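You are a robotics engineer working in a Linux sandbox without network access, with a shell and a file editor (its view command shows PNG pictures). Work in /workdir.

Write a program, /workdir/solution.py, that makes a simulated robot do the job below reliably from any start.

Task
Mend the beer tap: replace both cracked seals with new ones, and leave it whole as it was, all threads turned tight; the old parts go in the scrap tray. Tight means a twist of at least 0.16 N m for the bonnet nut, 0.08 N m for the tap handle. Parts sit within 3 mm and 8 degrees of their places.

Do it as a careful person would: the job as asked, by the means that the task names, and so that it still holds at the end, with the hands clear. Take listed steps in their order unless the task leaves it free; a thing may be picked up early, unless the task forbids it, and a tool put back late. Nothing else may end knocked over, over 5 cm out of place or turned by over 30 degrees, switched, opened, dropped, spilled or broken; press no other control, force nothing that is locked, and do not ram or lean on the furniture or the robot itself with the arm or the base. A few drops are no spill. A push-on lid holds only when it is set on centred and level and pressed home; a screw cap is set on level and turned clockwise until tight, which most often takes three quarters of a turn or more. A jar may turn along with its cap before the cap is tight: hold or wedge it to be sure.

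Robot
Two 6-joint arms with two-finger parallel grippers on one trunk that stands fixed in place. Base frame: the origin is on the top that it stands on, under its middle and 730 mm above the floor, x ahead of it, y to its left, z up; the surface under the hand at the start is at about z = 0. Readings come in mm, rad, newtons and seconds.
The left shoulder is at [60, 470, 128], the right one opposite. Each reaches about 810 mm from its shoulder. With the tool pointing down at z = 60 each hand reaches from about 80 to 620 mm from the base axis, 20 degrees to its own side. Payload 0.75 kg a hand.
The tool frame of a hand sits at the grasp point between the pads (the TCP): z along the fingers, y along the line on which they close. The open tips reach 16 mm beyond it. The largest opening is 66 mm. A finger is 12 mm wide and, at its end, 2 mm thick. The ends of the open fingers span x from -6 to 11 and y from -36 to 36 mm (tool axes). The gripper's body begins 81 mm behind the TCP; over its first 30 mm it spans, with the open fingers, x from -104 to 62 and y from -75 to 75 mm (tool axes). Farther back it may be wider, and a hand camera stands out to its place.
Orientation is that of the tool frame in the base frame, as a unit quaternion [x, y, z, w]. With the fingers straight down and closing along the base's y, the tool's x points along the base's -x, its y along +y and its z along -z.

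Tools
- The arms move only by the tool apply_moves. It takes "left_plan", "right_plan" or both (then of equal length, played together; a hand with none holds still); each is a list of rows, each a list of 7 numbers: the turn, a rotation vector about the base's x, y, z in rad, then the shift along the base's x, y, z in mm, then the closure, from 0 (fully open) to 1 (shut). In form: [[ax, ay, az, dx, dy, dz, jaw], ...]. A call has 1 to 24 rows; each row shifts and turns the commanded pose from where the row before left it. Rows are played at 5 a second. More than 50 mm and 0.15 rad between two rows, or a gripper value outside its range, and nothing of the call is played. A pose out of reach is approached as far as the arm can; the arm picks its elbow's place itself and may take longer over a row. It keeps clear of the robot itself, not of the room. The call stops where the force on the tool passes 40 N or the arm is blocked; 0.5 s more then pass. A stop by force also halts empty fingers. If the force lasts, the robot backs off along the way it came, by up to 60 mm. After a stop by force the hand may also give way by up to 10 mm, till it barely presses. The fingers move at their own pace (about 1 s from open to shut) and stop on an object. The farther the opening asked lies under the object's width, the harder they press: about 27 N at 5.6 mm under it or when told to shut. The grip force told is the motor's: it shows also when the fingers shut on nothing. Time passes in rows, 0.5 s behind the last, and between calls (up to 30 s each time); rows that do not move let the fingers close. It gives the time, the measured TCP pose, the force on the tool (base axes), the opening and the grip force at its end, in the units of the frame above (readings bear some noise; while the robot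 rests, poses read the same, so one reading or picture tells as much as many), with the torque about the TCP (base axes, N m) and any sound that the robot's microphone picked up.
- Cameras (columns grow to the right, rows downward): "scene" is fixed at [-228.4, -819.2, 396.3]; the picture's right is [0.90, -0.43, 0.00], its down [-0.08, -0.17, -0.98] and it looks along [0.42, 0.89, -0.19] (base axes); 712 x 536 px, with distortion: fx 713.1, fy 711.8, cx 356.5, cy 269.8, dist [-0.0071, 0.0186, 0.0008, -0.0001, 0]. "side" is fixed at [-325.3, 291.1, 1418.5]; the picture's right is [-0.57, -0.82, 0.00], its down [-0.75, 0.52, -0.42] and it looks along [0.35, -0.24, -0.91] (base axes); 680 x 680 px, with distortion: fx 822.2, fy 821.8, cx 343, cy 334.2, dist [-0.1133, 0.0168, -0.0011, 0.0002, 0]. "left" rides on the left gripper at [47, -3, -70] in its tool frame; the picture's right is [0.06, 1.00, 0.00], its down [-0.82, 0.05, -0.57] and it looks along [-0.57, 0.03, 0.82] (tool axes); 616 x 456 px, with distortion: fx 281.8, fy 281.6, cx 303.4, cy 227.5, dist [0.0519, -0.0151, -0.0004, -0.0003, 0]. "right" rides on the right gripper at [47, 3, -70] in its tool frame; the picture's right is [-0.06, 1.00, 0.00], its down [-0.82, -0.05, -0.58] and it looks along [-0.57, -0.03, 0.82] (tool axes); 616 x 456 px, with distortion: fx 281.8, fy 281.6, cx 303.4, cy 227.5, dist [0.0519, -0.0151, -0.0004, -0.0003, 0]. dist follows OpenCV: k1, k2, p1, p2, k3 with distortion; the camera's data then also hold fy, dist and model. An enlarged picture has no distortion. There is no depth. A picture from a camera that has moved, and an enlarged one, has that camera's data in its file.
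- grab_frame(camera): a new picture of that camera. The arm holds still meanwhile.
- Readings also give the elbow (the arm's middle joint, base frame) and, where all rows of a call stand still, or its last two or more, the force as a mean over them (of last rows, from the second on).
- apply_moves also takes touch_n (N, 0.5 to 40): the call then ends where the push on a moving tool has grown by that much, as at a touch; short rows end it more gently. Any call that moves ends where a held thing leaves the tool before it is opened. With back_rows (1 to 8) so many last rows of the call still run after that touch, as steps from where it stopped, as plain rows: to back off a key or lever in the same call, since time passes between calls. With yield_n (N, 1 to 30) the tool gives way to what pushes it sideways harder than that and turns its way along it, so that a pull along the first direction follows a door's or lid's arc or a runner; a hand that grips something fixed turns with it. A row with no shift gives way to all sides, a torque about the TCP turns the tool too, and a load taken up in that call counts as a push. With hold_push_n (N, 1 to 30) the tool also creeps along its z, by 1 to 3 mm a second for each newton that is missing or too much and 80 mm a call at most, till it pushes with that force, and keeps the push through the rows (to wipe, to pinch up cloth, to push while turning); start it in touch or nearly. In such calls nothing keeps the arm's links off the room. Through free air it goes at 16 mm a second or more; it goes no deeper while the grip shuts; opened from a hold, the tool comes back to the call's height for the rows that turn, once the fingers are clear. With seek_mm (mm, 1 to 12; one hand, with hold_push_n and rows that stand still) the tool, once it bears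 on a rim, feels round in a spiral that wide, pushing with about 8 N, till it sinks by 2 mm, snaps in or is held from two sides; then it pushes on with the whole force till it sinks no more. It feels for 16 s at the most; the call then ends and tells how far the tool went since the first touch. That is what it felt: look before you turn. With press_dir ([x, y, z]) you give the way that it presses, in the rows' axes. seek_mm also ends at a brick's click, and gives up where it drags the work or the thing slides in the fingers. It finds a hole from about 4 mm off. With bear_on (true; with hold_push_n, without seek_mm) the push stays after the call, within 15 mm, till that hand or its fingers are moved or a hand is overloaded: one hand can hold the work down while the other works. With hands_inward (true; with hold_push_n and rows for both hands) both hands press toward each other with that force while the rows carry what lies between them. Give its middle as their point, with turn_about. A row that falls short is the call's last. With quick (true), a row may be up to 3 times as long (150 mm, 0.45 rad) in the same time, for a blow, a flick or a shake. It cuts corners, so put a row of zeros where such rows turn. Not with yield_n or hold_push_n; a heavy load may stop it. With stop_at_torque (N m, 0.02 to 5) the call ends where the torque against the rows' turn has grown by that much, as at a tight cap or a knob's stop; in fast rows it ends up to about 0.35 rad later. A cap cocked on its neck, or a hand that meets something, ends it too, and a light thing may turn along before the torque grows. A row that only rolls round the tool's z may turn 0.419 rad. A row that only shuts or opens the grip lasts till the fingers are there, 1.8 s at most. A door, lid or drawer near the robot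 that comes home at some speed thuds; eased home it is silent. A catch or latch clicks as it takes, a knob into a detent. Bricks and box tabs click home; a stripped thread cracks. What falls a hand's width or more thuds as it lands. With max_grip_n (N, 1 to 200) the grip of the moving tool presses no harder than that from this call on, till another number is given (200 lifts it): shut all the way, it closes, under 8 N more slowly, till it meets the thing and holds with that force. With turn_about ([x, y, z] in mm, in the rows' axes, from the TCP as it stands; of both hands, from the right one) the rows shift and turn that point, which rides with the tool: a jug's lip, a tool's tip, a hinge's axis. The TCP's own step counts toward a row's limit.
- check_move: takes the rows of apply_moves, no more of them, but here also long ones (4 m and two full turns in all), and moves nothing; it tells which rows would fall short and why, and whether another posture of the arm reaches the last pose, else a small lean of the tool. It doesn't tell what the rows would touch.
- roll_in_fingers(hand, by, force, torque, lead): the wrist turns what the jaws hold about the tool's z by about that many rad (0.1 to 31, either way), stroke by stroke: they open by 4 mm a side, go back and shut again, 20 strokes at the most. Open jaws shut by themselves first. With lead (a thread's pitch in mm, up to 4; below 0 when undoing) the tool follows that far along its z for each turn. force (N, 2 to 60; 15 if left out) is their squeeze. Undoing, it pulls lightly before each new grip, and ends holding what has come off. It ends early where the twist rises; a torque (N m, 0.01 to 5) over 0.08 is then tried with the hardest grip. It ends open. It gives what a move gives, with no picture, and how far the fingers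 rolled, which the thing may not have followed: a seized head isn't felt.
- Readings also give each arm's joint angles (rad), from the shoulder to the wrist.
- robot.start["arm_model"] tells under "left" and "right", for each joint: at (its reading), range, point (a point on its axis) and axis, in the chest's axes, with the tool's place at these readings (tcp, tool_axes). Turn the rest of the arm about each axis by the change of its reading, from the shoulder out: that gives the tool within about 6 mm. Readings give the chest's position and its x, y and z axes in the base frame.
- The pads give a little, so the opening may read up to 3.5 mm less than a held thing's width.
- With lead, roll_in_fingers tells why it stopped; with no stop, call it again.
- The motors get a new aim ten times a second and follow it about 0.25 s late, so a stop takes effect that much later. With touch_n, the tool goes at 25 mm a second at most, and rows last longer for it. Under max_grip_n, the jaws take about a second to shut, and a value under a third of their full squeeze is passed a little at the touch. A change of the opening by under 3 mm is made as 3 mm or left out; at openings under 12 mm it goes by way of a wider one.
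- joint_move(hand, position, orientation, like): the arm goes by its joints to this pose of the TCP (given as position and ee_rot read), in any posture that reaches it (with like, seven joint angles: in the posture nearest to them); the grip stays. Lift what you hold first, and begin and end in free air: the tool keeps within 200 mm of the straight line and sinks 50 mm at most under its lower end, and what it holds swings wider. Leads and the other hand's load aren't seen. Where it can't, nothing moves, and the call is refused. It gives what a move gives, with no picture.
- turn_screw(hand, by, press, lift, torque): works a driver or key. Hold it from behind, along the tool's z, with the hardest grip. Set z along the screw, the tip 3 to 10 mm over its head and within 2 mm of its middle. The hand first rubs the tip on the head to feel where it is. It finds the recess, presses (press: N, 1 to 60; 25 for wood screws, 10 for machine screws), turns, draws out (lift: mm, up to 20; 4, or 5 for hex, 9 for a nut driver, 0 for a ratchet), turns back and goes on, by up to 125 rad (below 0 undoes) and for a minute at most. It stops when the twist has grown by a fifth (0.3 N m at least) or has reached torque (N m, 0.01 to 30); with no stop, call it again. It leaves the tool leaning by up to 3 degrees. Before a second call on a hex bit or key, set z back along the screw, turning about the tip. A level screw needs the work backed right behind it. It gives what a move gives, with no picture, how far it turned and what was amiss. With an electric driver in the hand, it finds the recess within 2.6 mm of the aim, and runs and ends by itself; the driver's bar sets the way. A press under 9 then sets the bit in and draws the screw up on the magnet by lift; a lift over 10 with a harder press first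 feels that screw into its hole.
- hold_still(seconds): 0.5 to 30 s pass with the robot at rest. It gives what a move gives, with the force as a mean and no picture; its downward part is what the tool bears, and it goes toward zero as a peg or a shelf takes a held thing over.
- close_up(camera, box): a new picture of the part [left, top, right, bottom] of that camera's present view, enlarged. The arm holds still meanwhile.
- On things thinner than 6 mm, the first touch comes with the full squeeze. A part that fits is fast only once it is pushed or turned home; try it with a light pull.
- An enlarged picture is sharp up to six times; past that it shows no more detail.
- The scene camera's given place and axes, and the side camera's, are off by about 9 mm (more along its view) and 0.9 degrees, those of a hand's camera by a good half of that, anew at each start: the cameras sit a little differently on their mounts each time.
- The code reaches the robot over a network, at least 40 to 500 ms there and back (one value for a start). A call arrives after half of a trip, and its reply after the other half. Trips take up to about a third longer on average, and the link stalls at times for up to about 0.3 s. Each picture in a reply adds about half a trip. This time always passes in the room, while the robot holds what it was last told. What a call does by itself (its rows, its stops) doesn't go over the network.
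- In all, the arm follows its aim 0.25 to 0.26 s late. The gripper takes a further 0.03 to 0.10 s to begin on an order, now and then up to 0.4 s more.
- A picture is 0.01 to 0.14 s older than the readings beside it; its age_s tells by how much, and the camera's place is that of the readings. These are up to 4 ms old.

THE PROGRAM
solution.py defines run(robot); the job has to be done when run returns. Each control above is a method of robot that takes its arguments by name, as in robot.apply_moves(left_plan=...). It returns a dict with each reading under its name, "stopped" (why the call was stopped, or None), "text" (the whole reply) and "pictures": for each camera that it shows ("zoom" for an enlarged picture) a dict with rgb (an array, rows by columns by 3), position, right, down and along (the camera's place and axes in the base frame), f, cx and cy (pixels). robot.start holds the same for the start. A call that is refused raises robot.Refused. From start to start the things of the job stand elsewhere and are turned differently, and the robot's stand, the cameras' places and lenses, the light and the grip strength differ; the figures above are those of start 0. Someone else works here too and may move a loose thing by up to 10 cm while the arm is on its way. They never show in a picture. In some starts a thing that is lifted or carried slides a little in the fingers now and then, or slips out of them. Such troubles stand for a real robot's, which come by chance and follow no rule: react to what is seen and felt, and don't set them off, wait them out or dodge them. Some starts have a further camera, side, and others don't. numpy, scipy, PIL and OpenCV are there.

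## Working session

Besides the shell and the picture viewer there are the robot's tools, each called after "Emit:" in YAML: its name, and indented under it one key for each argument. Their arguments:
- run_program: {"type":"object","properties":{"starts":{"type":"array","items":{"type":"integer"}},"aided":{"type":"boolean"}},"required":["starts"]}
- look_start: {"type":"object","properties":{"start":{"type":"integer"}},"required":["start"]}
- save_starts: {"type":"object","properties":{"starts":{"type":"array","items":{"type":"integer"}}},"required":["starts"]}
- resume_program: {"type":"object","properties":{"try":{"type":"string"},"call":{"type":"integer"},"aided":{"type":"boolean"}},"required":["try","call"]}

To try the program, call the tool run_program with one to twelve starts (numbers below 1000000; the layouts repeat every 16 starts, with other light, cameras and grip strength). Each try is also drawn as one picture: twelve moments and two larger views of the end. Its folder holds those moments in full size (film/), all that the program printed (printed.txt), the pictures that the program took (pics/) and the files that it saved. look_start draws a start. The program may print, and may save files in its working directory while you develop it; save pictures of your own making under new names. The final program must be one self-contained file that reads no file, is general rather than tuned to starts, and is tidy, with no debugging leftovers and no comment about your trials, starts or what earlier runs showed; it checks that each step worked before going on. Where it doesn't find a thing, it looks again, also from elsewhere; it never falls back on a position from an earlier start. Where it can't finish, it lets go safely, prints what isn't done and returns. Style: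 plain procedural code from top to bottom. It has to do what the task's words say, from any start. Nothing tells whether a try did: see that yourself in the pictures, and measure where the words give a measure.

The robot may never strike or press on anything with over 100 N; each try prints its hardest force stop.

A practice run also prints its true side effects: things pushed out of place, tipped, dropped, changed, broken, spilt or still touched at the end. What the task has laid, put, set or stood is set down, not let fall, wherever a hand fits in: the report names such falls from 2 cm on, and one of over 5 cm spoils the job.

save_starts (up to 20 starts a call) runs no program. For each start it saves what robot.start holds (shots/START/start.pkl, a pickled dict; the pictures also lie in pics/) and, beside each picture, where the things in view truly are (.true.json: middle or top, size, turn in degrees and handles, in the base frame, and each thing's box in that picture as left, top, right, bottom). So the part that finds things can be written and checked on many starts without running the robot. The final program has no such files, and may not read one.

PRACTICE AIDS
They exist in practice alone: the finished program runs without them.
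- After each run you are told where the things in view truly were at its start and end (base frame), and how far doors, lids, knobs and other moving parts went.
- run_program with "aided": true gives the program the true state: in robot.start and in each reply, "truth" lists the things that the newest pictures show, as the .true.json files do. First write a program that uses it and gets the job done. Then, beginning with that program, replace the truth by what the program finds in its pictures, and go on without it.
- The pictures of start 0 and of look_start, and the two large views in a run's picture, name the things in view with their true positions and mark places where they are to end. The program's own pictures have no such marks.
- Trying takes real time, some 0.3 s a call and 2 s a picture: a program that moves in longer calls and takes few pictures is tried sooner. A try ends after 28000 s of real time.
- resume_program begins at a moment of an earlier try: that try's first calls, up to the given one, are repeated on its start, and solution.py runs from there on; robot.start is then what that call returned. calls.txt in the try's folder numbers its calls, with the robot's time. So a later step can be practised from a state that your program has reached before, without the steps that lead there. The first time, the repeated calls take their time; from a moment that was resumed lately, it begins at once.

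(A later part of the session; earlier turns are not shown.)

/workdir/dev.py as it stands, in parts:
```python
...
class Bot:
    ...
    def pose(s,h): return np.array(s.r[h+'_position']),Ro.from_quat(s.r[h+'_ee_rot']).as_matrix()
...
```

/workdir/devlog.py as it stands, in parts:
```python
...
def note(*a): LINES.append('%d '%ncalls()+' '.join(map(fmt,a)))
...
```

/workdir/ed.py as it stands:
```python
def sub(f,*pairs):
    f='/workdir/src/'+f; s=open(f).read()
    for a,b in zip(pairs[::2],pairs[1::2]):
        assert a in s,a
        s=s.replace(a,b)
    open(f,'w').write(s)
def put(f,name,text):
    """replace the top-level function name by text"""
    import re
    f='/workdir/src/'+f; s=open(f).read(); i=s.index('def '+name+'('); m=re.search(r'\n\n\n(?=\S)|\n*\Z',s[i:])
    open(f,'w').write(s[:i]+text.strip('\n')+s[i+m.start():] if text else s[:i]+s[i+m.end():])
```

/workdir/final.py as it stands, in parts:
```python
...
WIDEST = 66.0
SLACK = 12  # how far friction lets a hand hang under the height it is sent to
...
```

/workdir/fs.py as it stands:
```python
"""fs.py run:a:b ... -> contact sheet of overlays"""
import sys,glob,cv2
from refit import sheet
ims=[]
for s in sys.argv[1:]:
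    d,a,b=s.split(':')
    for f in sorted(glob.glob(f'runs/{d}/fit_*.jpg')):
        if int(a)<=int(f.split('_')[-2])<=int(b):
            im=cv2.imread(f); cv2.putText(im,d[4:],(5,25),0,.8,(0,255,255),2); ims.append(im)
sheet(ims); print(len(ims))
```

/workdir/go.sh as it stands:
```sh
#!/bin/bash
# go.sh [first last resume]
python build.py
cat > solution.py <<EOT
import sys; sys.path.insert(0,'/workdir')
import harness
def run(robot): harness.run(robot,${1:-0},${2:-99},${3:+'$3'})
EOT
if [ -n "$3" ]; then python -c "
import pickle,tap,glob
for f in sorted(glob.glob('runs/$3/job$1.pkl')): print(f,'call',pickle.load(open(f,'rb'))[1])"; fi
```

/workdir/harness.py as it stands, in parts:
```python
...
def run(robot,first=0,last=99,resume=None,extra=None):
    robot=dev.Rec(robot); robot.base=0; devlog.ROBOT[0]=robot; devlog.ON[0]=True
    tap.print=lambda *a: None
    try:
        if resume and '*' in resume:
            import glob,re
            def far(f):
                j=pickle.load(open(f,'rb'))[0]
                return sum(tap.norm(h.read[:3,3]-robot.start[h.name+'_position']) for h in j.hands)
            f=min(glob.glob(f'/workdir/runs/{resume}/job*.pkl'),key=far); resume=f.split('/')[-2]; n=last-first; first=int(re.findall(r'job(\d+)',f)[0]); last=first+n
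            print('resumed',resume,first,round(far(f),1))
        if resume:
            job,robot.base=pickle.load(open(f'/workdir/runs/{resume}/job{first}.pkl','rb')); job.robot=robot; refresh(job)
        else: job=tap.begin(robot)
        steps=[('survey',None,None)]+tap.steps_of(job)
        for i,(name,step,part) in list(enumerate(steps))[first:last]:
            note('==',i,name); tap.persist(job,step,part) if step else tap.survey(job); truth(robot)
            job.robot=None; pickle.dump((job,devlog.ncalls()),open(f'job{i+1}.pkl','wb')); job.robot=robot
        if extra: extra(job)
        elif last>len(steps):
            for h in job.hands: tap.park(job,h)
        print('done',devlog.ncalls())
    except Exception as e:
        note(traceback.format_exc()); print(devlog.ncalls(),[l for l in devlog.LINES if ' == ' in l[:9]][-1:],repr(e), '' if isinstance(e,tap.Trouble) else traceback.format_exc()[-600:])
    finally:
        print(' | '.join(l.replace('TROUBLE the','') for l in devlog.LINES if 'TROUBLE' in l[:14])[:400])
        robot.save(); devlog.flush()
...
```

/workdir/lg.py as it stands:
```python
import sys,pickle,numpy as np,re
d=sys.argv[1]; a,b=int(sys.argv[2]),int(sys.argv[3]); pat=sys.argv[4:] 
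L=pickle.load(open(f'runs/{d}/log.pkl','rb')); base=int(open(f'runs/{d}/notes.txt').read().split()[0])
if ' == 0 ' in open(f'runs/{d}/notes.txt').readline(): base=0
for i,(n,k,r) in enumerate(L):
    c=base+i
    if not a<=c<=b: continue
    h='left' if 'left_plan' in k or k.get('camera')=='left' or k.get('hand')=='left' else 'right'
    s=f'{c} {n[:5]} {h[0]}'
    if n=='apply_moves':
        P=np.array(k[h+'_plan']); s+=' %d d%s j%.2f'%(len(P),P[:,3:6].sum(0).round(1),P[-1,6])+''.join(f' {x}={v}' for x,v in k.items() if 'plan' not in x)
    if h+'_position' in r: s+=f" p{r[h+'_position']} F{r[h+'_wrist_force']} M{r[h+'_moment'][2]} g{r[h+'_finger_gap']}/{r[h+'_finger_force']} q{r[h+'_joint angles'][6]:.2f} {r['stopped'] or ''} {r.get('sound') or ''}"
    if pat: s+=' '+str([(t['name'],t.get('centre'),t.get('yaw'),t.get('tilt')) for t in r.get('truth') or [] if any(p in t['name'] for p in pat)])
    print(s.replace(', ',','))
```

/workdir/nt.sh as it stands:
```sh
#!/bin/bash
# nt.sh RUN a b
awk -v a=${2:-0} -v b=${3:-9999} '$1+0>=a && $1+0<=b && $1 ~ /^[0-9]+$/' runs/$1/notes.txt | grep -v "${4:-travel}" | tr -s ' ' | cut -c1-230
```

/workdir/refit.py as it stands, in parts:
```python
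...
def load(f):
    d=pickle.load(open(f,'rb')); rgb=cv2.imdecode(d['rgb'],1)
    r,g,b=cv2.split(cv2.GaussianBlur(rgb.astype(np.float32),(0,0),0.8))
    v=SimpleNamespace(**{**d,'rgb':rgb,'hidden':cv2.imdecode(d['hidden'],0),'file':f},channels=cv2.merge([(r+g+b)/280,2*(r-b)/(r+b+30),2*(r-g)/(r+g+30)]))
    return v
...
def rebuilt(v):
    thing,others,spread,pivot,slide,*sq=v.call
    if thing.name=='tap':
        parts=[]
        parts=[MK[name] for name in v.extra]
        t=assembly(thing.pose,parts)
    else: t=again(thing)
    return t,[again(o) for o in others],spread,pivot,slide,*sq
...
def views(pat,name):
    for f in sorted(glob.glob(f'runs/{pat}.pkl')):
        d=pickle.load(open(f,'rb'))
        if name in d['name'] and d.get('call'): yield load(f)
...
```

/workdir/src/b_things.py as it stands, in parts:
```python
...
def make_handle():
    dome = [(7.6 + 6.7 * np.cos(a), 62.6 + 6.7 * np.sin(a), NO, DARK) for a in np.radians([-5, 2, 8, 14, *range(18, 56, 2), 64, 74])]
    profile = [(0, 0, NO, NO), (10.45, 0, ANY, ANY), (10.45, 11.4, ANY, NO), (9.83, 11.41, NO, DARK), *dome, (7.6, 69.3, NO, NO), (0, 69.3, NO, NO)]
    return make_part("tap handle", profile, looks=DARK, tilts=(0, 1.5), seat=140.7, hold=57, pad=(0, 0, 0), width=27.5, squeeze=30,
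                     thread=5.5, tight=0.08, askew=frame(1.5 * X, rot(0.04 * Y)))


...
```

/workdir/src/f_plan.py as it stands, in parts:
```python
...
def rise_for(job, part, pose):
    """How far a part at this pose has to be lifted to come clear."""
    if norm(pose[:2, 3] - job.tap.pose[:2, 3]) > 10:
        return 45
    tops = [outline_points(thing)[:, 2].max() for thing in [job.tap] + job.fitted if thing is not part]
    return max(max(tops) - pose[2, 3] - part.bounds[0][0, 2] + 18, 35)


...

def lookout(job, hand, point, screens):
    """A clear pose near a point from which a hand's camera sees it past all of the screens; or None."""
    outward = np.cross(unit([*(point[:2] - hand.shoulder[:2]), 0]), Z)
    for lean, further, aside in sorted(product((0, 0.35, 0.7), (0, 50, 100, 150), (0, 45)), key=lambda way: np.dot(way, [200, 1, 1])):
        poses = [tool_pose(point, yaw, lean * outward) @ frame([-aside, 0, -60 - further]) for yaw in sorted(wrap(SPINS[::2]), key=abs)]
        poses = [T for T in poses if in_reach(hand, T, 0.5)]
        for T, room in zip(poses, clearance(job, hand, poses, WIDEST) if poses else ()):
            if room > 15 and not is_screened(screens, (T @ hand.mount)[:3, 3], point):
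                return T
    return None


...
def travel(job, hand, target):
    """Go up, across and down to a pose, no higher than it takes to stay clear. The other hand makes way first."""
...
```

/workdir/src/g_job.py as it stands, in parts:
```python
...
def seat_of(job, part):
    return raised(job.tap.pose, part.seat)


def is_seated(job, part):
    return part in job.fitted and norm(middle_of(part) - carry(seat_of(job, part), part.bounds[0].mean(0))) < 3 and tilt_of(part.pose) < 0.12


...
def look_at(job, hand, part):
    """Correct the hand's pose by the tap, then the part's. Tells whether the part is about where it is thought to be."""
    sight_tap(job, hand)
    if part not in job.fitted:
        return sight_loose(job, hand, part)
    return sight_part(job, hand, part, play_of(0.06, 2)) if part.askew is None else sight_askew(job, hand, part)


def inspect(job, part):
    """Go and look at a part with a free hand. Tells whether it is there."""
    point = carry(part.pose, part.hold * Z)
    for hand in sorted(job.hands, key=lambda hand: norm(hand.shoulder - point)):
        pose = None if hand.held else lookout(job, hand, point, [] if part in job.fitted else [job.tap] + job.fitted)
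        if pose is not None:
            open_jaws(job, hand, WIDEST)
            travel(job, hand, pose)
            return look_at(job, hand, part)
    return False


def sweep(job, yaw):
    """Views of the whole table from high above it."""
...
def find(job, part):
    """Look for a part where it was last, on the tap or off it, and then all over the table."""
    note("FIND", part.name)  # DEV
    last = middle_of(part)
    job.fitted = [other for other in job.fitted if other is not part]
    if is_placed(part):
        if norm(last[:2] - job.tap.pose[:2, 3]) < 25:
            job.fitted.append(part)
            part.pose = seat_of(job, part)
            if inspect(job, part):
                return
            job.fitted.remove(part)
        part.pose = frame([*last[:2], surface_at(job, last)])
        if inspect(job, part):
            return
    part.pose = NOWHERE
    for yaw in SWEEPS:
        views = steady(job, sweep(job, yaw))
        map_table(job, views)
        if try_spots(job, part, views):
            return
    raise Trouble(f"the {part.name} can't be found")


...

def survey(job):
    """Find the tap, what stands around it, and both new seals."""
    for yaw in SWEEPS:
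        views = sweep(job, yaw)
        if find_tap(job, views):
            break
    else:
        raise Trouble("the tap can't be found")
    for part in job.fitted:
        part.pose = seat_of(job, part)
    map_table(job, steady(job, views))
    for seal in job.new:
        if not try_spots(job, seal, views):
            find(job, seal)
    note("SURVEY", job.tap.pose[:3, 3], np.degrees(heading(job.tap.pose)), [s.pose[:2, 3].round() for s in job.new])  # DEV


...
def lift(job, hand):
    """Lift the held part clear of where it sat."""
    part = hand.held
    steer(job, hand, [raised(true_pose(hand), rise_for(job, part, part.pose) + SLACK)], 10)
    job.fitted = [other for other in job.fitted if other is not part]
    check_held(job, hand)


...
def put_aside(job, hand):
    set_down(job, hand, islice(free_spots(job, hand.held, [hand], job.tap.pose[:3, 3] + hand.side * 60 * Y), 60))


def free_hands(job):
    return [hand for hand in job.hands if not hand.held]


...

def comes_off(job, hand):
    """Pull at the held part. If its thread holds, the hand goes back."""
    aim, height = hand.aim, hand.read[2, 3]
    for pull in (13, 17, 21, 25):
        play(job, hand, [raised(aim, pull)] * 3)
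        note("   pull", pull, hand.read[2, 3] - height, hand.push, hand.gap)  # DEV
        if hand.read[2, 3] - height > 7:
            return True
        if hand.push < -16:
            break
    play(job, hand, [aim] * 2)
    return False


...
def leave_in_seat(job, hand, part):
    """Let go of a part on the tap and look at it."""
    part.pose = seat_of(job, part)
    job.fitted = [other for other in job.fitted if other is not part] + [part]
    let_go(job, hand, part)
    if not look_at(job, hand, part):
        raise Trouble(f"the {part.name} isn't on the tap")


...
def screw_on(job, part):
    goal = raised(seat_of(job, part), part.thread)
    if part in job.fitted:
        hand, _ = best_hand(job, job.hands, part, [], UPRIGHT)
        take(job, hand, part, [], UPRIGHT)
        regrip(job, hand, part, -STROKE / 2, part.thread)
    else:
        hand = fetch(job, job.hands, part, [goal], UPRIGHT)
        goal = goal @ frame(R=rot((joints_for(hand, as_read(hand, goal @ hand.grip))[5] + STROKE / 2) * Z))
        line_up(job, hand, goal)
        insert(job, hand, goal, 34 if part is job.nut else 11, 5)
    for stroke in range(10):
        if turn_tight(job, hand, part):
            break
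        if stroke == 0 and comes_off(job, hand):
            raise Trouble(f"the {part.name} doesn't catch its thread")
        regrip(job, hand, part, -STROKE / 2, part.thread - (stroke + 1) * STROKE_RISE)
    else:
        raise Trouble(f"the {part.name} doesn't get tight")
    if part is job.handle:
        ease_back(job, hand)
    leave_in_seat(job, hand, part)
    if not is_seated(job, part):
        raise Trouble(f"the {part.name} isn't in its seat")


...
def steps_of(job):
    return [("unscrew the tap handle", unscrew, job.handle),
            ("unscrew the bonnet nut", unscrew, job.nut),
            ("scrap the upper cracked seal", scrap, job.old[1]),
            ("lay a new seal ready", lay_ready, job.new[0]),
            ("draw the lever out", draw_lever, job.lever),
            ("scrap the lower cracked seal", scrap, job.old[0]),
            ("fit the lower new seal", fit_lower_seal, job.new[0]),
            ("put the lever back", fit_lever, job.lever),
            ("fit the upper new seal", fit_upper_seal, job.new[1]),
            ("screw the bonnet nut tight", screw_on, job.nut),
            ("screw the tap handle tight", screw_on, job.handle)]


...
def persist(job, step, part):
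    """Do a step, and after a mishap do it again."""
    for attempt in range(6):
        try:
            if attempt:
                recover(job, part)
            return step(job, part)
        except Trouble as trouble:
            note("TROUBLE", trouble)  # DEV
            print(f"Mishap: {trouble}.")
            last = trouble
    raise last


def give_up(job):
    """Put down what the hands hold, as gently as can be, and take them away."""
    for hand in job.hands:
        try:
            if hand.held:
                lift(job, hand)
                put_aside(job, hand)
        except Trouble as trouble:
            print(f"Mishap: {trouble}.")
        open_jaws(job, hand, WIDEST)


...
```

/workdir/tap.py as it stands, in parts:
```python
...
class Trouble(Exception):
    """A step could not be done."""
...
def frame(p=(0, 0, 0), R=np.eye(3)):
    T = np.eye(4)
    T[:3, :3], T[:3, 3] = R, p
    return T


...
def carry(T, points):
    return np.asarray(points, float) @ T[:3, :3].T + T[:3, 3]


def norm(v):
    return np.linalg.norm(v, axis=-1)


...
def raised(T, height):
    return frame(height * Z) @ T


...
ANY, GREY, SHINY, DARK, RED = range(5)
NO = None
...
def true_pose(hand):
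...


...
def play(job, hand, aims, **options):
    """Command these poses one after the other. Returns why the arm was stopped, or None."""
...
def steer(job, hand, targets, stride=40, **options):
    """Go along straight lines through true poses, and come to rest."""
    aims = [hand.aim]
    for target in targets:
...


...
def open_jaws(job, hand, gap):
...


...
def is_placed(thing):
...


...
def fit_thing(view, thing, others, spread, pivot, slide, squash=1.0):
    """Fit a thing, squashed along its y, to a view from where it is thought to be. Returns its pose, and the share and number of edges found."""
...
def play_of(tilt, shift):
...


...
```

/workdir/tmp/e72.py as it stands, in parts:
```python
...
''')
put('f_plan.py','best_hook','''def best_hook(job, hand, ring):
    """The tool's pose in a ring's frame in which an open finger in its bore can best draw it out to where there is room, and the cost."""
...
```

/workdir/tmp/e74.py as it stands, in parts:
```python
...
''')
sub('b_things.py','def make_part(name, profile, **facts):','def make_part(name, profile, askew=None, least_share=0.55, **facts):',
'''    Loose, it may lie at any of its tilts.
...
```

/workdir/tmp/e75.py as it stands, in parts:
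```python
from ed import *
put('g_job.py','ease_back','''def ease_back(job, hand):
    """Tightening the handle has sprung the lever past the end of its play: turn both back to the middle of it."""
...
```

```bash
cd /workdir && for s in 4 23; do grep TRUTH runs/065_start$s/notes.txt | sed -n '7,8p' | cut -c1-260; done; ./nt.sh 065_start19 42 100 xxx | cut -c1-170; python lg.py 065_start19 52 76 handle | sed 's/tap //g' | cut -c1-190
```

```text
289    TRUTH [(w seal,279,222,5,-170,0),( lever,222,358,178,176,7),(w seal,255,141,5,-134,0),(et nut,101,-147,20,-126,0),(handle,238,-165,35,-162,0),(d seal,133,-285,9,-47,0),(d seal,126,-245,9,-87,0)]
347    TRUTH [(w seal,279,222,5,-170,0),( lever,222,358,178,175,7),(w seal,176,-50,93,-23,0),(et nut,101,-147,20,-126,0),(handle,238,-165,35,-162,0)]
291    TRUTH [(w seal,97,110,5,-1,0),( lever,225,362,168,2,1),(w seal,259,279,5,-28,0),(et nut,240,-301,20,-125,0),(handle,128,-310,35,98,0),(d seal,149,-205,9,-54,0),(d seal,157,-159,9,-52,0)]
358    TRUTH [(w seal,126,0,93,44,0),( lever,225,362,168,3,1),(w seal,259,279,5,-28,0),(et nut,240,-301,20,-125,0),(handle,128,-310,35,98,0)]
42 loose upper new seal 0.83 [82.5 18.9 1.1] 2 8
42 SURVEY [177.4 10.6 0.0] -1.07 [array([319., 191.]), array([82., 19.])]
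42 TRUTH [(w seal,317,185,5,43,0),( lever,175,0,109,-90,0),(w seal,81,6,5,-64,0),(et nut,175,0,103,-90,0),(handle,175,0,175,-90,0)]
42 == 1 unscrew the tap handle
42 TAKE right tap handle
43 grip 4.17 [0.0 -0.0 0.0 -1.1]
43 travel left [230.0 360.0 200.0] via [61.2 200.0] merit 0.00
44 travel right [177.4 10.6 240.0] via [257.3 257.3] merit 0.00
47 tap right 0.31 138 [-1.4 -6.3 0.3] [-1.1 0.2 -0.6]
47 tap right 0.89 374 [9.6 -3.2 0.2] [-1.9 0.5 -0.7]
49 askew tap handle [65.6 46.2 46.6 27.2 44.8 49.0 43.3 47.6 45.9] [0.2 0.0 0.1] 0.51
53 settled 1 [-0.8 -0.3 -0.3] lag [-1.2 -1.0 7.6] [1.5 -0.5 -0.2] elbow 0.74 [1.0 -0.3 -0.5]
55 tap right 0.90 420 [-0.2 -0.1 -0.9] [-0.0 -0.0 -0.6]
57 part tap handle 0.80 [-0.5 -0.0 1.3] [0.0 0.0 0.0]
59 settled 1 [-0.4 0.1 0.4] lag [-1.9 -1.3 8.3] [2.0 -0.6 -0.1] elbow 0.80 [0.1 -0.1 0.1]
61 gap 26.00
62 STOP right stopped in row 3 (right hand): the force on the tool passed its limit at 40 N (the readings are from after the stop); the commanded pose is now the measured
62 pull 13 0.30 4.80 26.20
63 STOP right stopped in row 3 (right hand): the force on the tool passed its limit at 40 N (the readings are from after the stop); the commanded pose is now the measured
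63 pull 17 -0.10 11.00 26.20
64 STOP right stopped in row 3 (right hand): the force on the tool passed its limit at 40 N (the readings are from after the stop); the commanded pose is now the measured
64 pull 21 3.70 13.10 26.90
65 STOP right stopped in row 3 (right hand): the force on the tool passed its limit at 40 N (the readings are from after the stop); the commanded pose is now the measured
65 pull 25 7.20 13.60 27.30
67 STOP right stopped in row 4 (right hand): the force on the tool passed its limit at 40 N (the readings are from after the stop); the commanded pose is now the measured
69 in hand 0.54 7 [0.0 0.0 56.7] [-0.0 -0.1 0.0]
72 SET DOWN right tap handle [180.0 -110.0 0.0] 0
72 travel right [180.1 -110.0 101.7] via [236.7 236.7] merit 0.00
73 STOP right stopped in row 3 (right hand): the force on the tool passed its limit at 40 N (the readings are from after the stop); the commanded pose is now the measured
73 TROUBLE the right arm was stopped on its way: stopped in row 3 (right hand): the force on the tool passed its limit at 40 N (the readings are from after the stop); the
74 STOP right stopped in row 5 (right hand): the held thing left the tool; the commanded pose is now the measured one
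74 TROUBLE the tap handle has slipped out of the fingers
76 FIND tap handle
77 travel right [230.0 -360.0 200.0] via [292.3 200.0] merit 0.00
78 travel left [216.4 33.1 257.7] via [198.3 257.7] merit 0.00
81 tap left 0.40 90 [0.4 -3.5 -2.0] [-0.3 -0.6 0.3]
81 tap left 0.91 196 [1.3 -4.2 -1.9] [-0.1 -2.5 0.1]
83 askew tap handle [0.0 0.0 0.0 0.0 0.0 0.0 0.0 0.0 0.0] [-1.4 1.1 -0.0] 2.32
84 travel left [230.0 360.0 200.0] via [262.5 200.0] merit 0.00
85 travel right [149.3 -96.3 187.4] via [215.5 187.4] merit 0.00
88 tap right 0.87 375 [3.6 1.2 -6.1] [-0.8 -1.2 -1.8]
90 loose tap handle 0.00 [173.0 4.2 7.7] 1 0
90 travel right [230.0 -360.0 200.0] via [193.1 200.0] merit 0.00
91 travel left [50.0 170.0 335.0] via [201.1 335.0] merit 0.00
94 travel left [140.0 170.0 335.0] via [338.7 335.0] merit 0.00
97 travel left [230.0 170.0 335.0] via [338.5 335.0] merit 0.00
100 travel left [320.0 170.0 335.0] via [338.6 335.0] merit 0.00
52 apply r 8 d[  0.    0.  -32.4] j0.34 p[171.3,14.4,197.2] F[4.9,24.8,7.7] M0.0 g43.0/0.1 q1.40   [('handle',[175.0,0.0,175.0],-90.0,0)]
53 apply r 10 d[-0.8 -0.9  7.7] j0.34 p[170.5,13.0,206.2] F[5.4,25.3,7.9] M0.0 g43.0/0.0 q1.39   [('handle',[175.0,0.0,175.0],-90.0,0)]
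54 hold_ r p[170.5,12.9,206.3] F[4.6,22.5,6.4] M0.02 g43.0/0.1 q1.39   [('handle',[175.0,0.0,175.0],-90.0,0)]
55 close r [('handle',[175.0,0.0,175.0],-90.0,0)]
56 hold_ r p[170.4,12.8,206.6] F[2.8,8.6,0.5] M0.06 g43.0/0.0 q1.39   [('handle',[175.0,0.0,175.0],-90.0,0)]
57 close r [('handle',[175.0,0.0,175.0],-90.0,0)]
58 apply r 8 d[-0.7 -0.1 -8.3] j0.34 p[170.5,13.4,197.2] F[4.9,24.6,7.8] M-0.01 g43.0/0.1 q1.39   [('handle',[175.0,0.0,175.0],-90.0,0)]
59 apply r 10 d[-0.5 -0.3  0.5] j0.34 p[169.9,12.7,197.7] F[4.2,23.2,6.8] M0.03 g43.0/0.0 q1.39   [('handle',[175.0,0.0,175.0],-90.0,0)]
60 apply r 2 d[0. 0. 0.] j1.00 max_grip_n=30 p[169.7,12.6,197.7] F[5.2,19.6,4.4] M0.0 g26.0/33.1 q1.39   [('handle',[175.0,0.0,175.0],-90.0,0)]
61 apply r 2 d[0. 0. 0.] j1.00 max_grip_n=30 p[169.6,12.5,197.8] F[4.7,18.5,3.2] M-0.02 g26.0/32.6 q1.39   [('handle',[175.0,0.0,175.0],-90.0,0)]
62 apply r 3 d[ 0.  0. 13.] j1.00 p[169.2,11.5,198.1] F[0.8,9.4,4.8] M-0.03 g26.2/33.1 q1.39 stopped in row 3 (right hand): the force on the tool passed its limit at 40 N (the readings are f
63 apply r 3 d[-1.4 -0.  33.6] j1.00 p[169.2,11.8,197.7] F[3.0,18.3,11.0] M0.0 g26.2/32.5 q1.39 stopped in row 3 (right hand): the force on the tool passed its limit at 40 N (the readings ar
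64 apply r 3 d[-1.4 -0.3 38. ] j1.00 p[168.8,11.9,201.5] F[3.5,18.0,13.1] M-0.04 g26.9/33.1 q1.39 stopped in row 3 (right hand): the force on the tool passed its limit at 40 N (the readings 
65 apply r 3 d[-1.  -0.4 38.2] j1.00 p[168.8,11.5,205.0] F[3.5,17.0,13.6] M-0.02 g27.3/32.6 q1.39 stopped in row 3 (right hand): the force on the tool passed its limit at 40 N (the readings 
66 apply r 1 d[0. 0. 0.] j1.00 p[168.6,11.6,205.1] F[2.4,11.5,9.1] M-0.07 g27.3/32.2 q1.39   [('handle',[174.0,-1.0,175.0],-90.0,1)]
67 apply r 8 d[-2.1 -1.2 64.4] j1.00 p[168.8,11.3,205.3] F[3.1,19.7,11.9] M-0.05 g27.3/33.7 q1.38 stopped in row 4 (right hand): the force on the tool passed its limit at 40 N (the readings 
68 hold_ r p[168.8,11.2,205.4] F[1.7,5.8,2.9] M-0.02 g27.3/33.8 q1.38   [('handle',[175.0,-2.0,175.0],-89.0,1)]
69 close r [('handle',[175.0,-2.0,175.0],-89.0,1)]
70 apply r 1 d[0. 0. 0.] j1.00 p[168.8,11.2,205.4] F[0.7,6.0,3.7] M-0.01 g27.3/33.1 q1.38   [('handle',[175.0,-2.0,175.0],-89.0,1)]
71 apply r 1 d[0. 0. 0.] j1.00 p[168.8,11.2,205.4] F[0.0,6.1,2.5] M0.0 g27.3/32.8 q1.38   [('handle',[175.0,-2.0,175.0],-89.0,1)]
72 apply r 1 d[0. 0. 0.] j1.00 p[168.8,11.2,205.4] F[1.5,5.1,2.1] M-0.06 g27.3/32.7 q1.38   [('handle',[175.0,-2.0,175.0],-89.0,1)]
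73 apply r 12 d[   2.2 -120.5  -95.3] j1.00 p[168.5,11.1,216.4] F[3.5,16.0,19.5] M0.03 g26.0/33.0 q1.38 stopped in row 3 (right hand): the force on the tool passed its limit at 40 N (the rea
74 apply r 8 d[-2.8 -6.1 60.8] j1.00 p[166.2,7.6,241.2] F[2.3,14.0,7.7] M-0.02 g0.0/17.2 q1.38 stopped in row 5 (right hand): the held thing left the tool; the commanded pose is now the meas
75 apply r 2 d[0. 0. 0.] j0.40 max_grip_n=200 p[166.6,8.2,238.7] F[2.4,11.7,5.7] M-0.04 g39.1/0.0 q1.38   [('handle',[175.0,0.0,175.0],-89.0,0)]
76 apply r 5 d[ -4.1 -15.   53.6] j0.40 p[163.2,-6.2,291.1] F[0.8,2.3,-0.1] M0.03 g39.1/0.0 q1.37   [('handle',[175.0,0.0,175.0],-89.0,0)]
```

```bash
cd /workdir && python fs.py 065_start19:45:49 065_start19:78:90 && python - <<'EOF'
import pickle,glob,numpy as np,tap
from types import SimpleNamespace as NS
for d in sorted(glob.glob('runs/0[56][457]_start*')):
    try: L=pickle.load(open(d+'/log.pkl','rb'))
    except: continue
    if len(L)<400: continue
    out=[]
    for h in('left','right'):
        rows=np.array([(np.linalg.norm(r[h+'_wrist_force']),r[h+'_joint angles'][3]-0.0,r[h+'_finger_force']) for n,k,r in L if n=='apply_moves' and h+'_plan' in k])
        free=rows[rows[:,2]<1]; i=free[:,0].argmax(); j=rows[:,0].argmax()
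        out.append('%s free %.0f@%.2f all %.0f@%.2f minq %.2f'%(h[0],*free[i,:2],*rows[j,:2],rows[:,1].min()))
    print(d[5:],*out)
EOF
```

```text
8
054_start1 l free 22@0.83 all 23@1.14 minq 0.83 r free 25@0.84 all 32@1.04 minq 0.73
054_start10 l free 25@0.87 all 36@1.09 minq 0.80 r free 29@0.82 all 29@0.82 minq 0.54
054_start3 l free 25@0.51 all 25@0.51 minq 0.51 r free 30@0.71 all 40@0.99 minq 0.67
054_start5 l free 23@1.01 all 27@0.82 minq 0.82 r free 31@0.67 all 40@0.87 minq 0.24
054_start8 l free 19@0.87 all 21@1.13 minq 0.87 r free 29@0.79 all 36@1.04 minq 0.71
054_start9 l free 27@0.99 all 34@0.62 minq 0.61 r free 21@1.13 all 35@1.31 minq 0.85
057_start1 l free 20@0.85 all 20@0.85 minq 0.85 r free 25@0.84 all 35@1.06 minq 0.74
057_start11 l free 16@1.33 all 32@1.32 minq 0.83 r free 30@0.68 all 30@0.68 minq 0.49
057_start13 l free 24@1.03 all 38@1.08 minq 0.73 r free 35@0.61 all 35@0.61 minq 0.42
057_start2 l free 21@0.85 all 25@0.97 minq 0.82 r free 22@0.90 all 32@1.29 minq 0.84
057_start3 l free 19@1.19 all 23@1.03 minq 0.85 r free 31@0.72 all 40@0.99 minq 0.65
057_start7 l free 19@0.83 all 20@1.18 minq 0.83 r free 26@0.63 all 37@1.07 minq 0.59
065_start12 l free 21@0.87 all 32@1.32 minq 0.87 r free 26@0.88 all 26@0.88 minq 0.52
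065_start14 l free 21@0.91 all 25@0.92 minq 0.82 r free 21@0.84 all 30@1.28 minq 0.82
065_start15 l free 18@0.85 all 31@1.31 minq 0.85 r free 21@0.84 all 22@1.05 minq 0.82
065_start19 l free 23@0.72 all 23@0.72 minq 0.72 r free 31@0.71 all 31@0.71 minq 0.51
065_start23 l free 18@0.85 all 20@1.19 minq 0.85 r free 25@0.58 all 37@1.06 minq 0.58
065_start4 l free 22@1.07 all 26@0.96 minq 0.85 r free 26@0.50 all 35@1.25 minq 0.48
```

View /workdir/tmp/m.png

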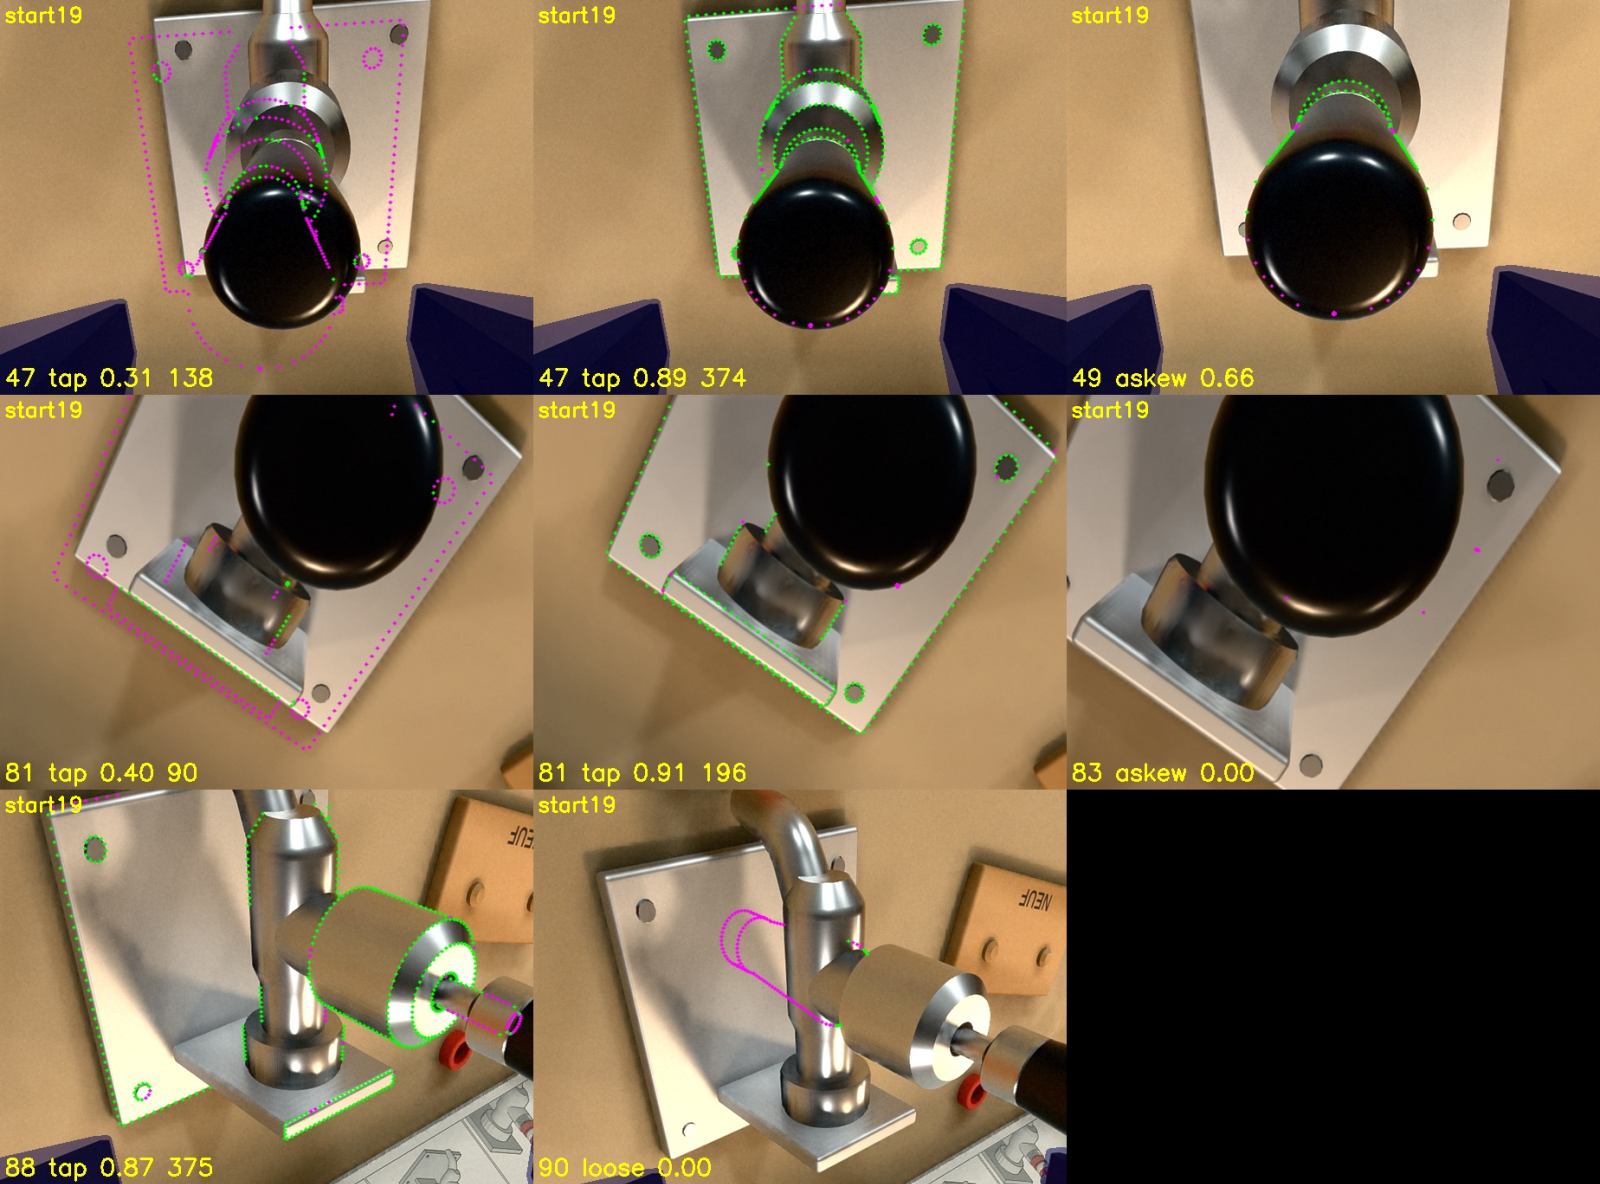

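```bash
cd /workdir && python - <<'EOF'
import pickle,glob,numpy as np,tap
for d in sorted(glob.glob('runs/0[56][457]_start*')):
    try: L=pickle.load(open(d+'/log.pkl','rb'))
    except: continue
    if len(L)<400 or '19' in d: continue
    steps=[(int(l.split()[0]),l.split()[2]) for l in open(d+'/notes.txt') if ' == ' in l[:9]]
    out=[]
    for i,(n,k,r) in enumerate(L):
        for h in('left','right'):
            if n=='apply_moves' and h+'_plan' in k:
                F=np.linalg.norm(r[h+'_wrist_force']); q=r[h+'_joint angles'][3]
                if q<0.6 or F>33: out.append('%d(s%s)%s q%.2f F%.0f%s z%.0f'%(i,[s for c,s in steps if c<=i][-1] if i>=steps[0][0] else 0,h[0],q,F,'G'*(r[h+'_finger_force']>1),r[h+'_position'][2]))
    print(d[5:],'; '.join(out[:9]))
EOF
python - <<'EOF'
from refit import *
V=list(views('0[56][457]_start*/view_*','tap handle'))
V=[v for v in V if float(v.label.split()[-1])>0.6][::3]; print(len(V))
def handle(dz,dr):
    dome = [(7.6+dr + 6.7 * np.cos(a), 62.6+dz + 6.7 * np.sin(a), NO, DARK) for a in np.radians([-5, 2, 8, 14, *range(18, 56, 2), 64, 74])]
    return [(0, 0, NO, NO), (10.45, 0, ANY, ANY), (10.45, 11.4, ANY, NO), (9.83, 11.41, NO, DARK), *dome, (7.6, 69.3+dz, NO, NO), (0, 69.3+dz, NO, NO)]
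for dz,dr in((0,0),(1,0),(2,0),(0,.2),(1,.2),(1,-.2),(2,-.2),(-1,.3)):
    res={}
    for v in V:
        t,o,sp,pv,sl,*sq=rebuilt(v); t.lathes=[(handle(dz,dr),frame())]
        if v.label[:4] not in('held','loos'): t.pose=v.prior if 'askew' not in v.label else t.pose
        T,s,n=fit_thing(v,t,o,play_of(.03,1.5),pv,3)
        res.setdefault(v.label[:4],[]).append((s,(T[:3,3]-t.pose[:3,3])[2]))
    print(dz,dr,{k:np.round(np.mean(x,0),2).tolist() for k,x in res.items()})
EOF
```

```text
054_start1 
054_start10 43(s1)l q1.08 F35G z199; 58(s1)l q1.09 F36G z198; 172(s3)r q0.54 F26G z207
054_start3 45(s1)r q0.98 F38G z201; 52(s1)r q0.98 F39G z201; 59(s1)r q0.98 F37G z201; 66(s1)r q0.99 F40G z200; 73(s1)r q0.98 F39G z201; 349(s9)l q0.51 F25 z260; 350(s9)l q0.51 F21 z260
054_start5 31(s1)r q0.56 F29 z233; 34(s1)r q0.56 F9 z234; 35(s1)r q0.57 F26 z234; 64(s1)r q0.85 F34G z201; 72(s1)r q0.87 F40G z196; 81(s1)r q0.84 F37G z204; 91(s1)r q0.52 F24G z275; 507(s11)r q0.26 F9G z244; 508(s11)r q0.24 F6G z246
054_start8 43(s1)r q1.04 F35G z201; 50(s1)r q1.04 F36G z202; 57(s1)r q1.05 F34G z204
054_start9 43(s1)r q1.31 F35G z196; 313(s9)l q0.62 F33G z173; 314(s9)l q0.62 F34G z174; 315(s9)l q0.61 F34G z184
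057_start1 74(s1)r q1.06 F35G z202; 81(s1)r q1.05 F34G z203
057_start11 203(s3)r q0.49 F25G z211; 301(s7)r q0.59 F6G z83
057_start13 59(s1)l q1.08 F38G z202; 66(s1)l q1.09 F36G z203; 80(s1)l q1.09 F34G z203; 87(s1)l q1.08 F34G z205; 268(s6)r q0.58 F27 z214; 269(s6)r q0.56 F26 z215; 316(s7)r q0.58 F20 z55; 319(s7)r q0.58 F12 z54; 320(s7)r q0.58 F27 z55
057_start2 
057_start3 61(s1)r q0.99 F40G z199; 68(s1)r q0.99 F35G z200; 75(s1)r q0.99 F40G z199; 82(s1)r q1.00 F39G z200; 90(s1)r q0.99 F37G z204
057_start7 64(s1)r q1.07 F37G z202; 71(s1)r q1.06 F34G z203; 419(s7)r q0.59 F9G z58
065_start12 314(s7)r q0.56 F7 z55; 317(s7)r q0.56 F18 z53; 318(s7)r q0.58 F7 z48; 332(s7)r q0.52 F10G z57
065_start14 
065_start15 
065_start23 60(s1)r q1.06 F37G z204; 67(s1)r q1.06 F36G z204; 74(s1)r q1.06 F33G z205; 89(s1)r q1.07 F34G z206; 299(s7)r q0.58 F25 z55; 320(s7)r q0.60 F6G z64
065_start4 60(s1)r q1.25 F34G z203; 67(s1)r q1.25 F35G z203; 292(s7)r q0.52 F5 z56; 295(s7)r q0.53 F9 z54; 296(s7)r q0.50 F26 z49; 297(s7)r q0.57 F6 z29; 312(s7)r q0.48 F7G z43
62
0 0 {'tap ': [0.76, 0.68], 'held': [0.81, 0.04], 'loos': [0.73, 0.17], 'aske': [0.72, 0.87]}
1 0 {'tap ': [0.76, -0.01], 'held': [0.79, -0.82], 'loos': [0.73, -0.61], 'aske': [0.74, 0.48]}
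2 0 {'tap ': [0.74, -0.83], 'held': [0.77, -1.39], 'loos': [0.73, -1.31], 'aske': [0.72, -0.3]}
0 0.2 {'tap ': [0.77, -0.0], 'held': [0.81, -0.49], 'loos': [0.72, -0.67], 'aske': [0.74, 0.33]}
1 0.2 {'tap ': [0.76, -0.88], 'held': [0.8, -1.3], 'loos': [0.73, -1.29], 'aske': [0.74, -0.52]}
1 -0.2 {'tap ': [0.74, 0.59], 'held': [0.78, -0.29], 'loos': [0.73, 0.28], 'aske': [0.71, 0.8]}
2 -0.2 {'tap ': [0.73, 0.03], 'held': [0.75, -1.07], 'loos': [0.72, -0.46], 'aske': [0.71, 0.55]}
-1 0.3 {'tap ': [0.77, 0.42], 'held': [0.82, 0.14], 'loos': [0.73, -0.58], 'aske': [0.74, 0.6]}
```

```bash
cd /workdir && cat > tmp/e76.py <<'EOF'
from ed import *
sub('b_things.py','dome = [(7.6 + 6.7','dome = [(7.7 + 6.7')
put('g_job.py','comes_off','''def comes_off(job, hand):
    """Pull at the held part. If its thread holds, the hand goes back."""
    aim, height = hand.aim, hand.read[2, 3]
    for pull in (8, 10, 12, 15, 18, 21, 25):
        stopped = play(job, hand, [raised(aim, pull)] * 3)
        note("   pull", pull, hand.read[2, 3] - height, hand.push, hand.gap)  # DEV
        if hand.read[2, 3] - height > 7:
            return True
        if stopped or hand.push < -15:
            break
    play(job, hand, [aim] * 2)
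    return False
''')
put('g_job.py','inspect','''def inspect(job, part):
    """Go and look at a part with a free hand; at one on the tap, if need be, with both. Tells whether it is there."""
    point, fitted = carry(part.pose, part.hold * Z), part in job.fitted
    for hand in sorted(free_hands(job), key=lambda hand: norm(hand.shoulder - point)):
        pose = lookout(job, hand, point, [], [0]) if fitted else lookout(job, hand, point, [job.tap] + job.fitted)
        if pose is not None:
            open_jaws(job, hand, WIDEST)
            travel(job, hand, pose)
            seen = look_at(job, hand, part)
            if seen or not fitted:
                return seen
    return False
''')
sub('f_plan.py','def lookout(job, hand, point, screens):','def lookout(job, hand, point, screens, asides=(0, 45)):','(0, 50, 100, 150), (0, 45))','(0, 50, 100, 150), asides)')
sub('g_job.py','''    steer(job, hand, [raised(true_pose(hand), rise_for(job, part, part.pose) + SLACK)], 10)
    job.fitted = [other for other in job.fitted if other is not part]
''','''    height = hand.read[2, 3]
    if steer(job, hand, [raised(true_pose(hand), rise_for(job, part, part.pose) + SLACK)], 10) and hand.read[2, 3] < height + 15:
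        raise Trouble(f"the {part.name} doesn't come free")
    note_fitted(job, part, False)
''','''    job.fitted = [other for other in job.fitted if other is not part] + [part]
''','''    note_fitted(job, part, True)
''','''    job.fitted = [other for other in job.fitted if other is not part]
    if is_placed(part):
        if norm(last[:2] - job.tap.pose[:2, 3]) < 25:
            job.fitted.append(part)
            part.pose = seat_of(job, part)
            if inspect(job, part):
                return
            job.fitted.remove(part)
        part.pose''','''    if is_placed(part):
        if norm(last[:2] - job.tap.pose[:2, 3]) < 25:
            note_fitted(job, part, True)
            part.pose = seat_of(job, part)
            if inspect(job, part):
                return
        note_fitted(job, part, False)
        part.pose''','''def is_seated(''','''def note_fitted(job, part, fitted):
    job.fitted = [other for other in job.fitted if other is not part] + [part] * fitted


def is_seated(''','''            raise Trouble(f"the {part.name} doesn't catch its thread")
''','''            raise Trouble(f"the {part.name} doesn't catch its thread")
        note_fitted(job, part, True)
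''','''    return [("unscrew the tap handle"''','''    return [("find the tap and the new seals", survey, None),
            ("unscrew the tap handle"''','def survey(job):','def survey(job, _):','''        survey(job)
        while''','''        while''','except Trouble as trouble:','except (Trouble, job.robot.Refused) as trouble:')
put('g_job.py','recover','''def back_off(job, hand):
    """Open a hand where it stands, and raise it."""
    open_jaws(job, hand, hand.gap + 12)
    steer(job, hand, [raised(true_pose(hand), np.clip(300 - hand.read[2, 3], 0, 50))], 15)


def recover(job, part):
    """After a mishap, get the hands clear, and find out where the part in work is."""
    for hand in job.hands:
        if hand.held in job.fitted or not hand.held and not hand.parked:
            back_off(job, hand)
        elif part and hand.held is part:
            lift(job, hand)
            if part is not job.lever:
                put_aside(job, hand)
            return
    if part:
        find(job, part)
''')
put('g_job.py','give_up','''def give_up(job):
    """Put down what the hands carry, and take them away."""
    for hand in job.hands:
        try:
            if hand.held and hand.held not in job.fitted:
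                lift(job, hand)
                put_aside(job, hand)
        except (Trouble, job.robot.Refused) as trouble:
            print(f"Mishap: {trouble}.")
        back_off(job, hand)
''')
s=open('harness.py').read()
s=s.replace("steps=[('survey',None,None)]+tap.steps_of(job)","steps=tap.steps_of(job)").replace("tap.persist(job,step,part) if step else tap.survey(job)","tap.persist(job,step,part)")
open('harness.py','w').write(s)
EOF
PYTHONPATH=. python tmp/e76.py && cat dev.py && ./go.sh && python undef.py; grep -n "job.fitted" src/g_job.py | grep "append\|remove\| = "
```

```text
"""Development helpers (not part of the final program)."""
import numpy as np, pickle, time
from scipy.spatial.transform import Rotation as Ro
np.set_printoptions(precision=2,suppress=True,linewidth=160)
def rot(v): return Ro.from_rotvec(v).as_matrix()
def vec(R): return Ro.from_matrix(R).as_rotvec()
def down(yaw): return rot([0,0,yaw])@np.diag([-1.,1,-1])
class Rec:
    """wraps robot, logs all calls into log.pkl"""
    def __init__(s,robot):
        s.robot=robot; s.start=robot.start; s.Refused=robot.Refused; s.log=[('start',{},robot.start)]
    def __getattr__(s,name):
        f=getattr(s.robot,name)
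        def g(**k):
            r=f(**k); s.log.append((name,k,r)); return r
        return g
    def save(s):
        import cv2
        out=[]
        for n,k,r in s.log:
            r=dict(r); r['pictures']={c:{**p,'rgb':cv2.imencode('.png',p['rgb'])[1]} for c,p in r.get('pictures',{}).items()}
            out.append((n,k,r))
        pickle.dump(out,open('log.pkl','wb'))
def load(d):
    import cv2
    L=pickle.load(open(d+'/log.pkl','rb'))
    for n,k,r in L:
        for c,p in r.get('pictures',{}).items(): p['rgb']=cv2.imdecode(p['rgb'],1)
    return L
class Bot:
    def __init__(s,robot):
        s.robot=robot; s.r=robot.start; s.jaw={'left':0.,'right':0.}; s.v=True
    def pose(s,h): return np.array(s.r[h+'_position']),Ro.from_quat(s.r[h+'_ee_rot']).as_matrix()
    def show(s,h,tag=''):
        r=s.r
        if s.v: print(tag,r['t'],r[h+'_position'],np.degrees(vec(s.pose(h)[1]@down(0).T)),'F',r[h+'_wrist_force'],r[h+'_moment'],'gap',r[h+'_finger_gap'],r[h+'_finger_force'],r['stopped'],r.get('sound',''))
    def rows(s,h,rows,**k):
        s.r=s.robot.apply_moves(**{h+'_plan':[[float(x) for x in q] for q in rows]},**k); return s.r
    def step(s,h,dp,w=(0,0,0),jaw=None,speed=35,rest=0,**k):
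        if jaw is not None: s.jaw[h]=jaw
        n=max(1,int(np.ceil(max(np.linalg.norm(dp)/speed,np.linalg.norm(w)/0.14))))
        rows=[[*(np.array(w)/n),*(np.array(dp)/n),s.jaw[h]]]*n+[[0]*6+[s.jaw[h]]]*rest
        for i in range(0,len(rows),24):
            r=s.rows(h,rows[i:i+24],**k)
            if r['stopped']: break
        s.show(h,'step'); return r
    def go(s,h,p,R,jaw=None,**k):
        q,Q=s.pose(h); return s.step(h,np.array(p)-q,vec(R@Q.T),jaw,**k)
    def zoom(s,cam,box): return s.robot.close_up(camera=cam,box=[int(round(b)) for b in box])['pictures']['zoom']
    def grab(s,cam): return s.robot.grab_frame(camera=cam)['pictures'][cam]
def proj(c,p):
    d=np.array(p,float)-c['position']; z=d@c['along']
    return np.stack([c['cx']+c['f']*(d@c['right'])/z, c['cy']+c['f']*(d@c['down'])/z],-1)
def truth(robot,names=('tap handle','tap lever','bonnet nut','cracked seal')):
    for n,k,r in robot.log[::-1]:
        if 'truth' in r:
            print('   ',[(t['name'],t['centre'],t['yaw'],t['tilt']) for t in r['truth'] if any(x in t['name'] for x in names) and 'centre' in t]); return
def txt(r): print('   TXT',[l for l in r['text'].split('\n') if not l.startswith(('t:','left_','chest','right_','right joints','left joints'))])
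# ---- kinematics (j: waist, shoulder, elbow, roll, pitch, roll) all with right-arm sign convention
L1=np.hypot(300,60); A1=np.arctan2(60,300); L2=300.; L3=199.7
def ik(h,p,R):
    w=np.array(p)-L3*R[:,2]-[60,470 if h=='left' else -470,128]
    q1=np.arctan2(w[1],w[0]); r=np.hypot(w[0],w[1]); d=np.hypot(r,w[2])
    e=np.arccos(np.clip((d*d-L1*L1-L2*L2)/(2*L1*L2),-1,1))
    q2=np.arctan2(r,w[2])-np.arctan2(L2*np.sin(e),L1+L2*np.cos(e))
    F=rot([0,0,q1])@rot([0,q2+e,0]); M=F.T@R
    q5=np.arccos(M[2,2]); q4=np.arctan2(M[1,2],M[0,2]); q6=np.arctan2(M[2,1],-M[2,0])
    return np.array([q1,q2,e,q4,q5,q6])
def fk(h,q):
    F=rot([0,0,q[0]])@rot([0,q[1],0]); G=F@rot([0,q[2],0]); R=G@rot([0,0,q[3]])@rot([0,q[4],0])@rot([0,0,q[5]])
    return np.array([60,470 if h=='left' else -470,128])+L1*F[:,2]+L2*G[:,2]+L3*R[:,2],R
class Bot2(Bot):
    """tracks the commanded pose"""
    def __init__(s,robot,cmd=None):
        super().__init__(robot); s.cmd={h:s.pose(h) for h in ('left','right')}
        if cmd: s.cmd.update(cmd)
    def rows(s,h,rows,**k):
        for i in range(0,len(rows),24):
            r=super().rows(h,rows[i:i+24],**k); p,R=s.cmd[h]
            for q in rows[i:i+24]: p=p+q[3:6]; R=rot(q[:3])@R
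            s.cmd[h]=s.pose(h) if r['stopped'] else (p,R)
            if r['stopped']: break
        return r
    def to(s,h,p,R,jaw=None,**k):
        q,Q=s.cmd[h]; return s.step(h,np.array(p)-q,vec(R@Q.T),jaw,**k)
    def roll(s,h,a,jaw,dz=0):
        ax=-s.cmd[h][1][:,2]; n=int(np.ceil(abs(a)/0.4))
        return [[*(ax*a/n),0,0,dz/n,jaw]]*n
    def dump(s): pickle.dump((s.cmd,s.jaw),open('cmd.pkl','wb'))
    def restore(s,d): s.cmd,s.jaw=pickle.load(open(f'/workdir/runs/{d}/cmd.pkl','rb'))
def stay(jaw,n=1): return [[0]*6+[jaw]]*n
def cmd_at(B,d,prev,ncalls):
    """commanded pose after the first ncalls of run d (resumed from run prev)"""
    B.restore(prev)
    for n,k,r in load('/workdir/runs/'+d)[1:1+ncalls]:
        if n!='apply_moves': continue
        for h in ('left','right'):
            if h+'_plan' in k:
                p,R=B.cmd[h]
                for q in k[h+'_plan']: p=p+q[3:6]; R=rot(q[:3])@R; B.jaw[h]=q[6]
                B.cmd[h]=(np.array(r[h+'_position']),Ro.from_quat(r[h+'_ee_rot']).as_matrix()) if r['stopped'] else (p,R)
unused top set()
10:    job.fitted = [other for other in job.fitted if other is not part] + [part] * fitted
31:    point, fitted = carry(part.pose, part.hold * Z), part in job.fitted
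33:        pose = lookout(job, hand, point, [], [0]) if fitted else lookout(job, hand, point, [job.tap] + job.fitted)
545:    job.fitted = [job.handle, job.nut, job.lever] + job.old
546:    job.parts = job.fitted + job.new
```

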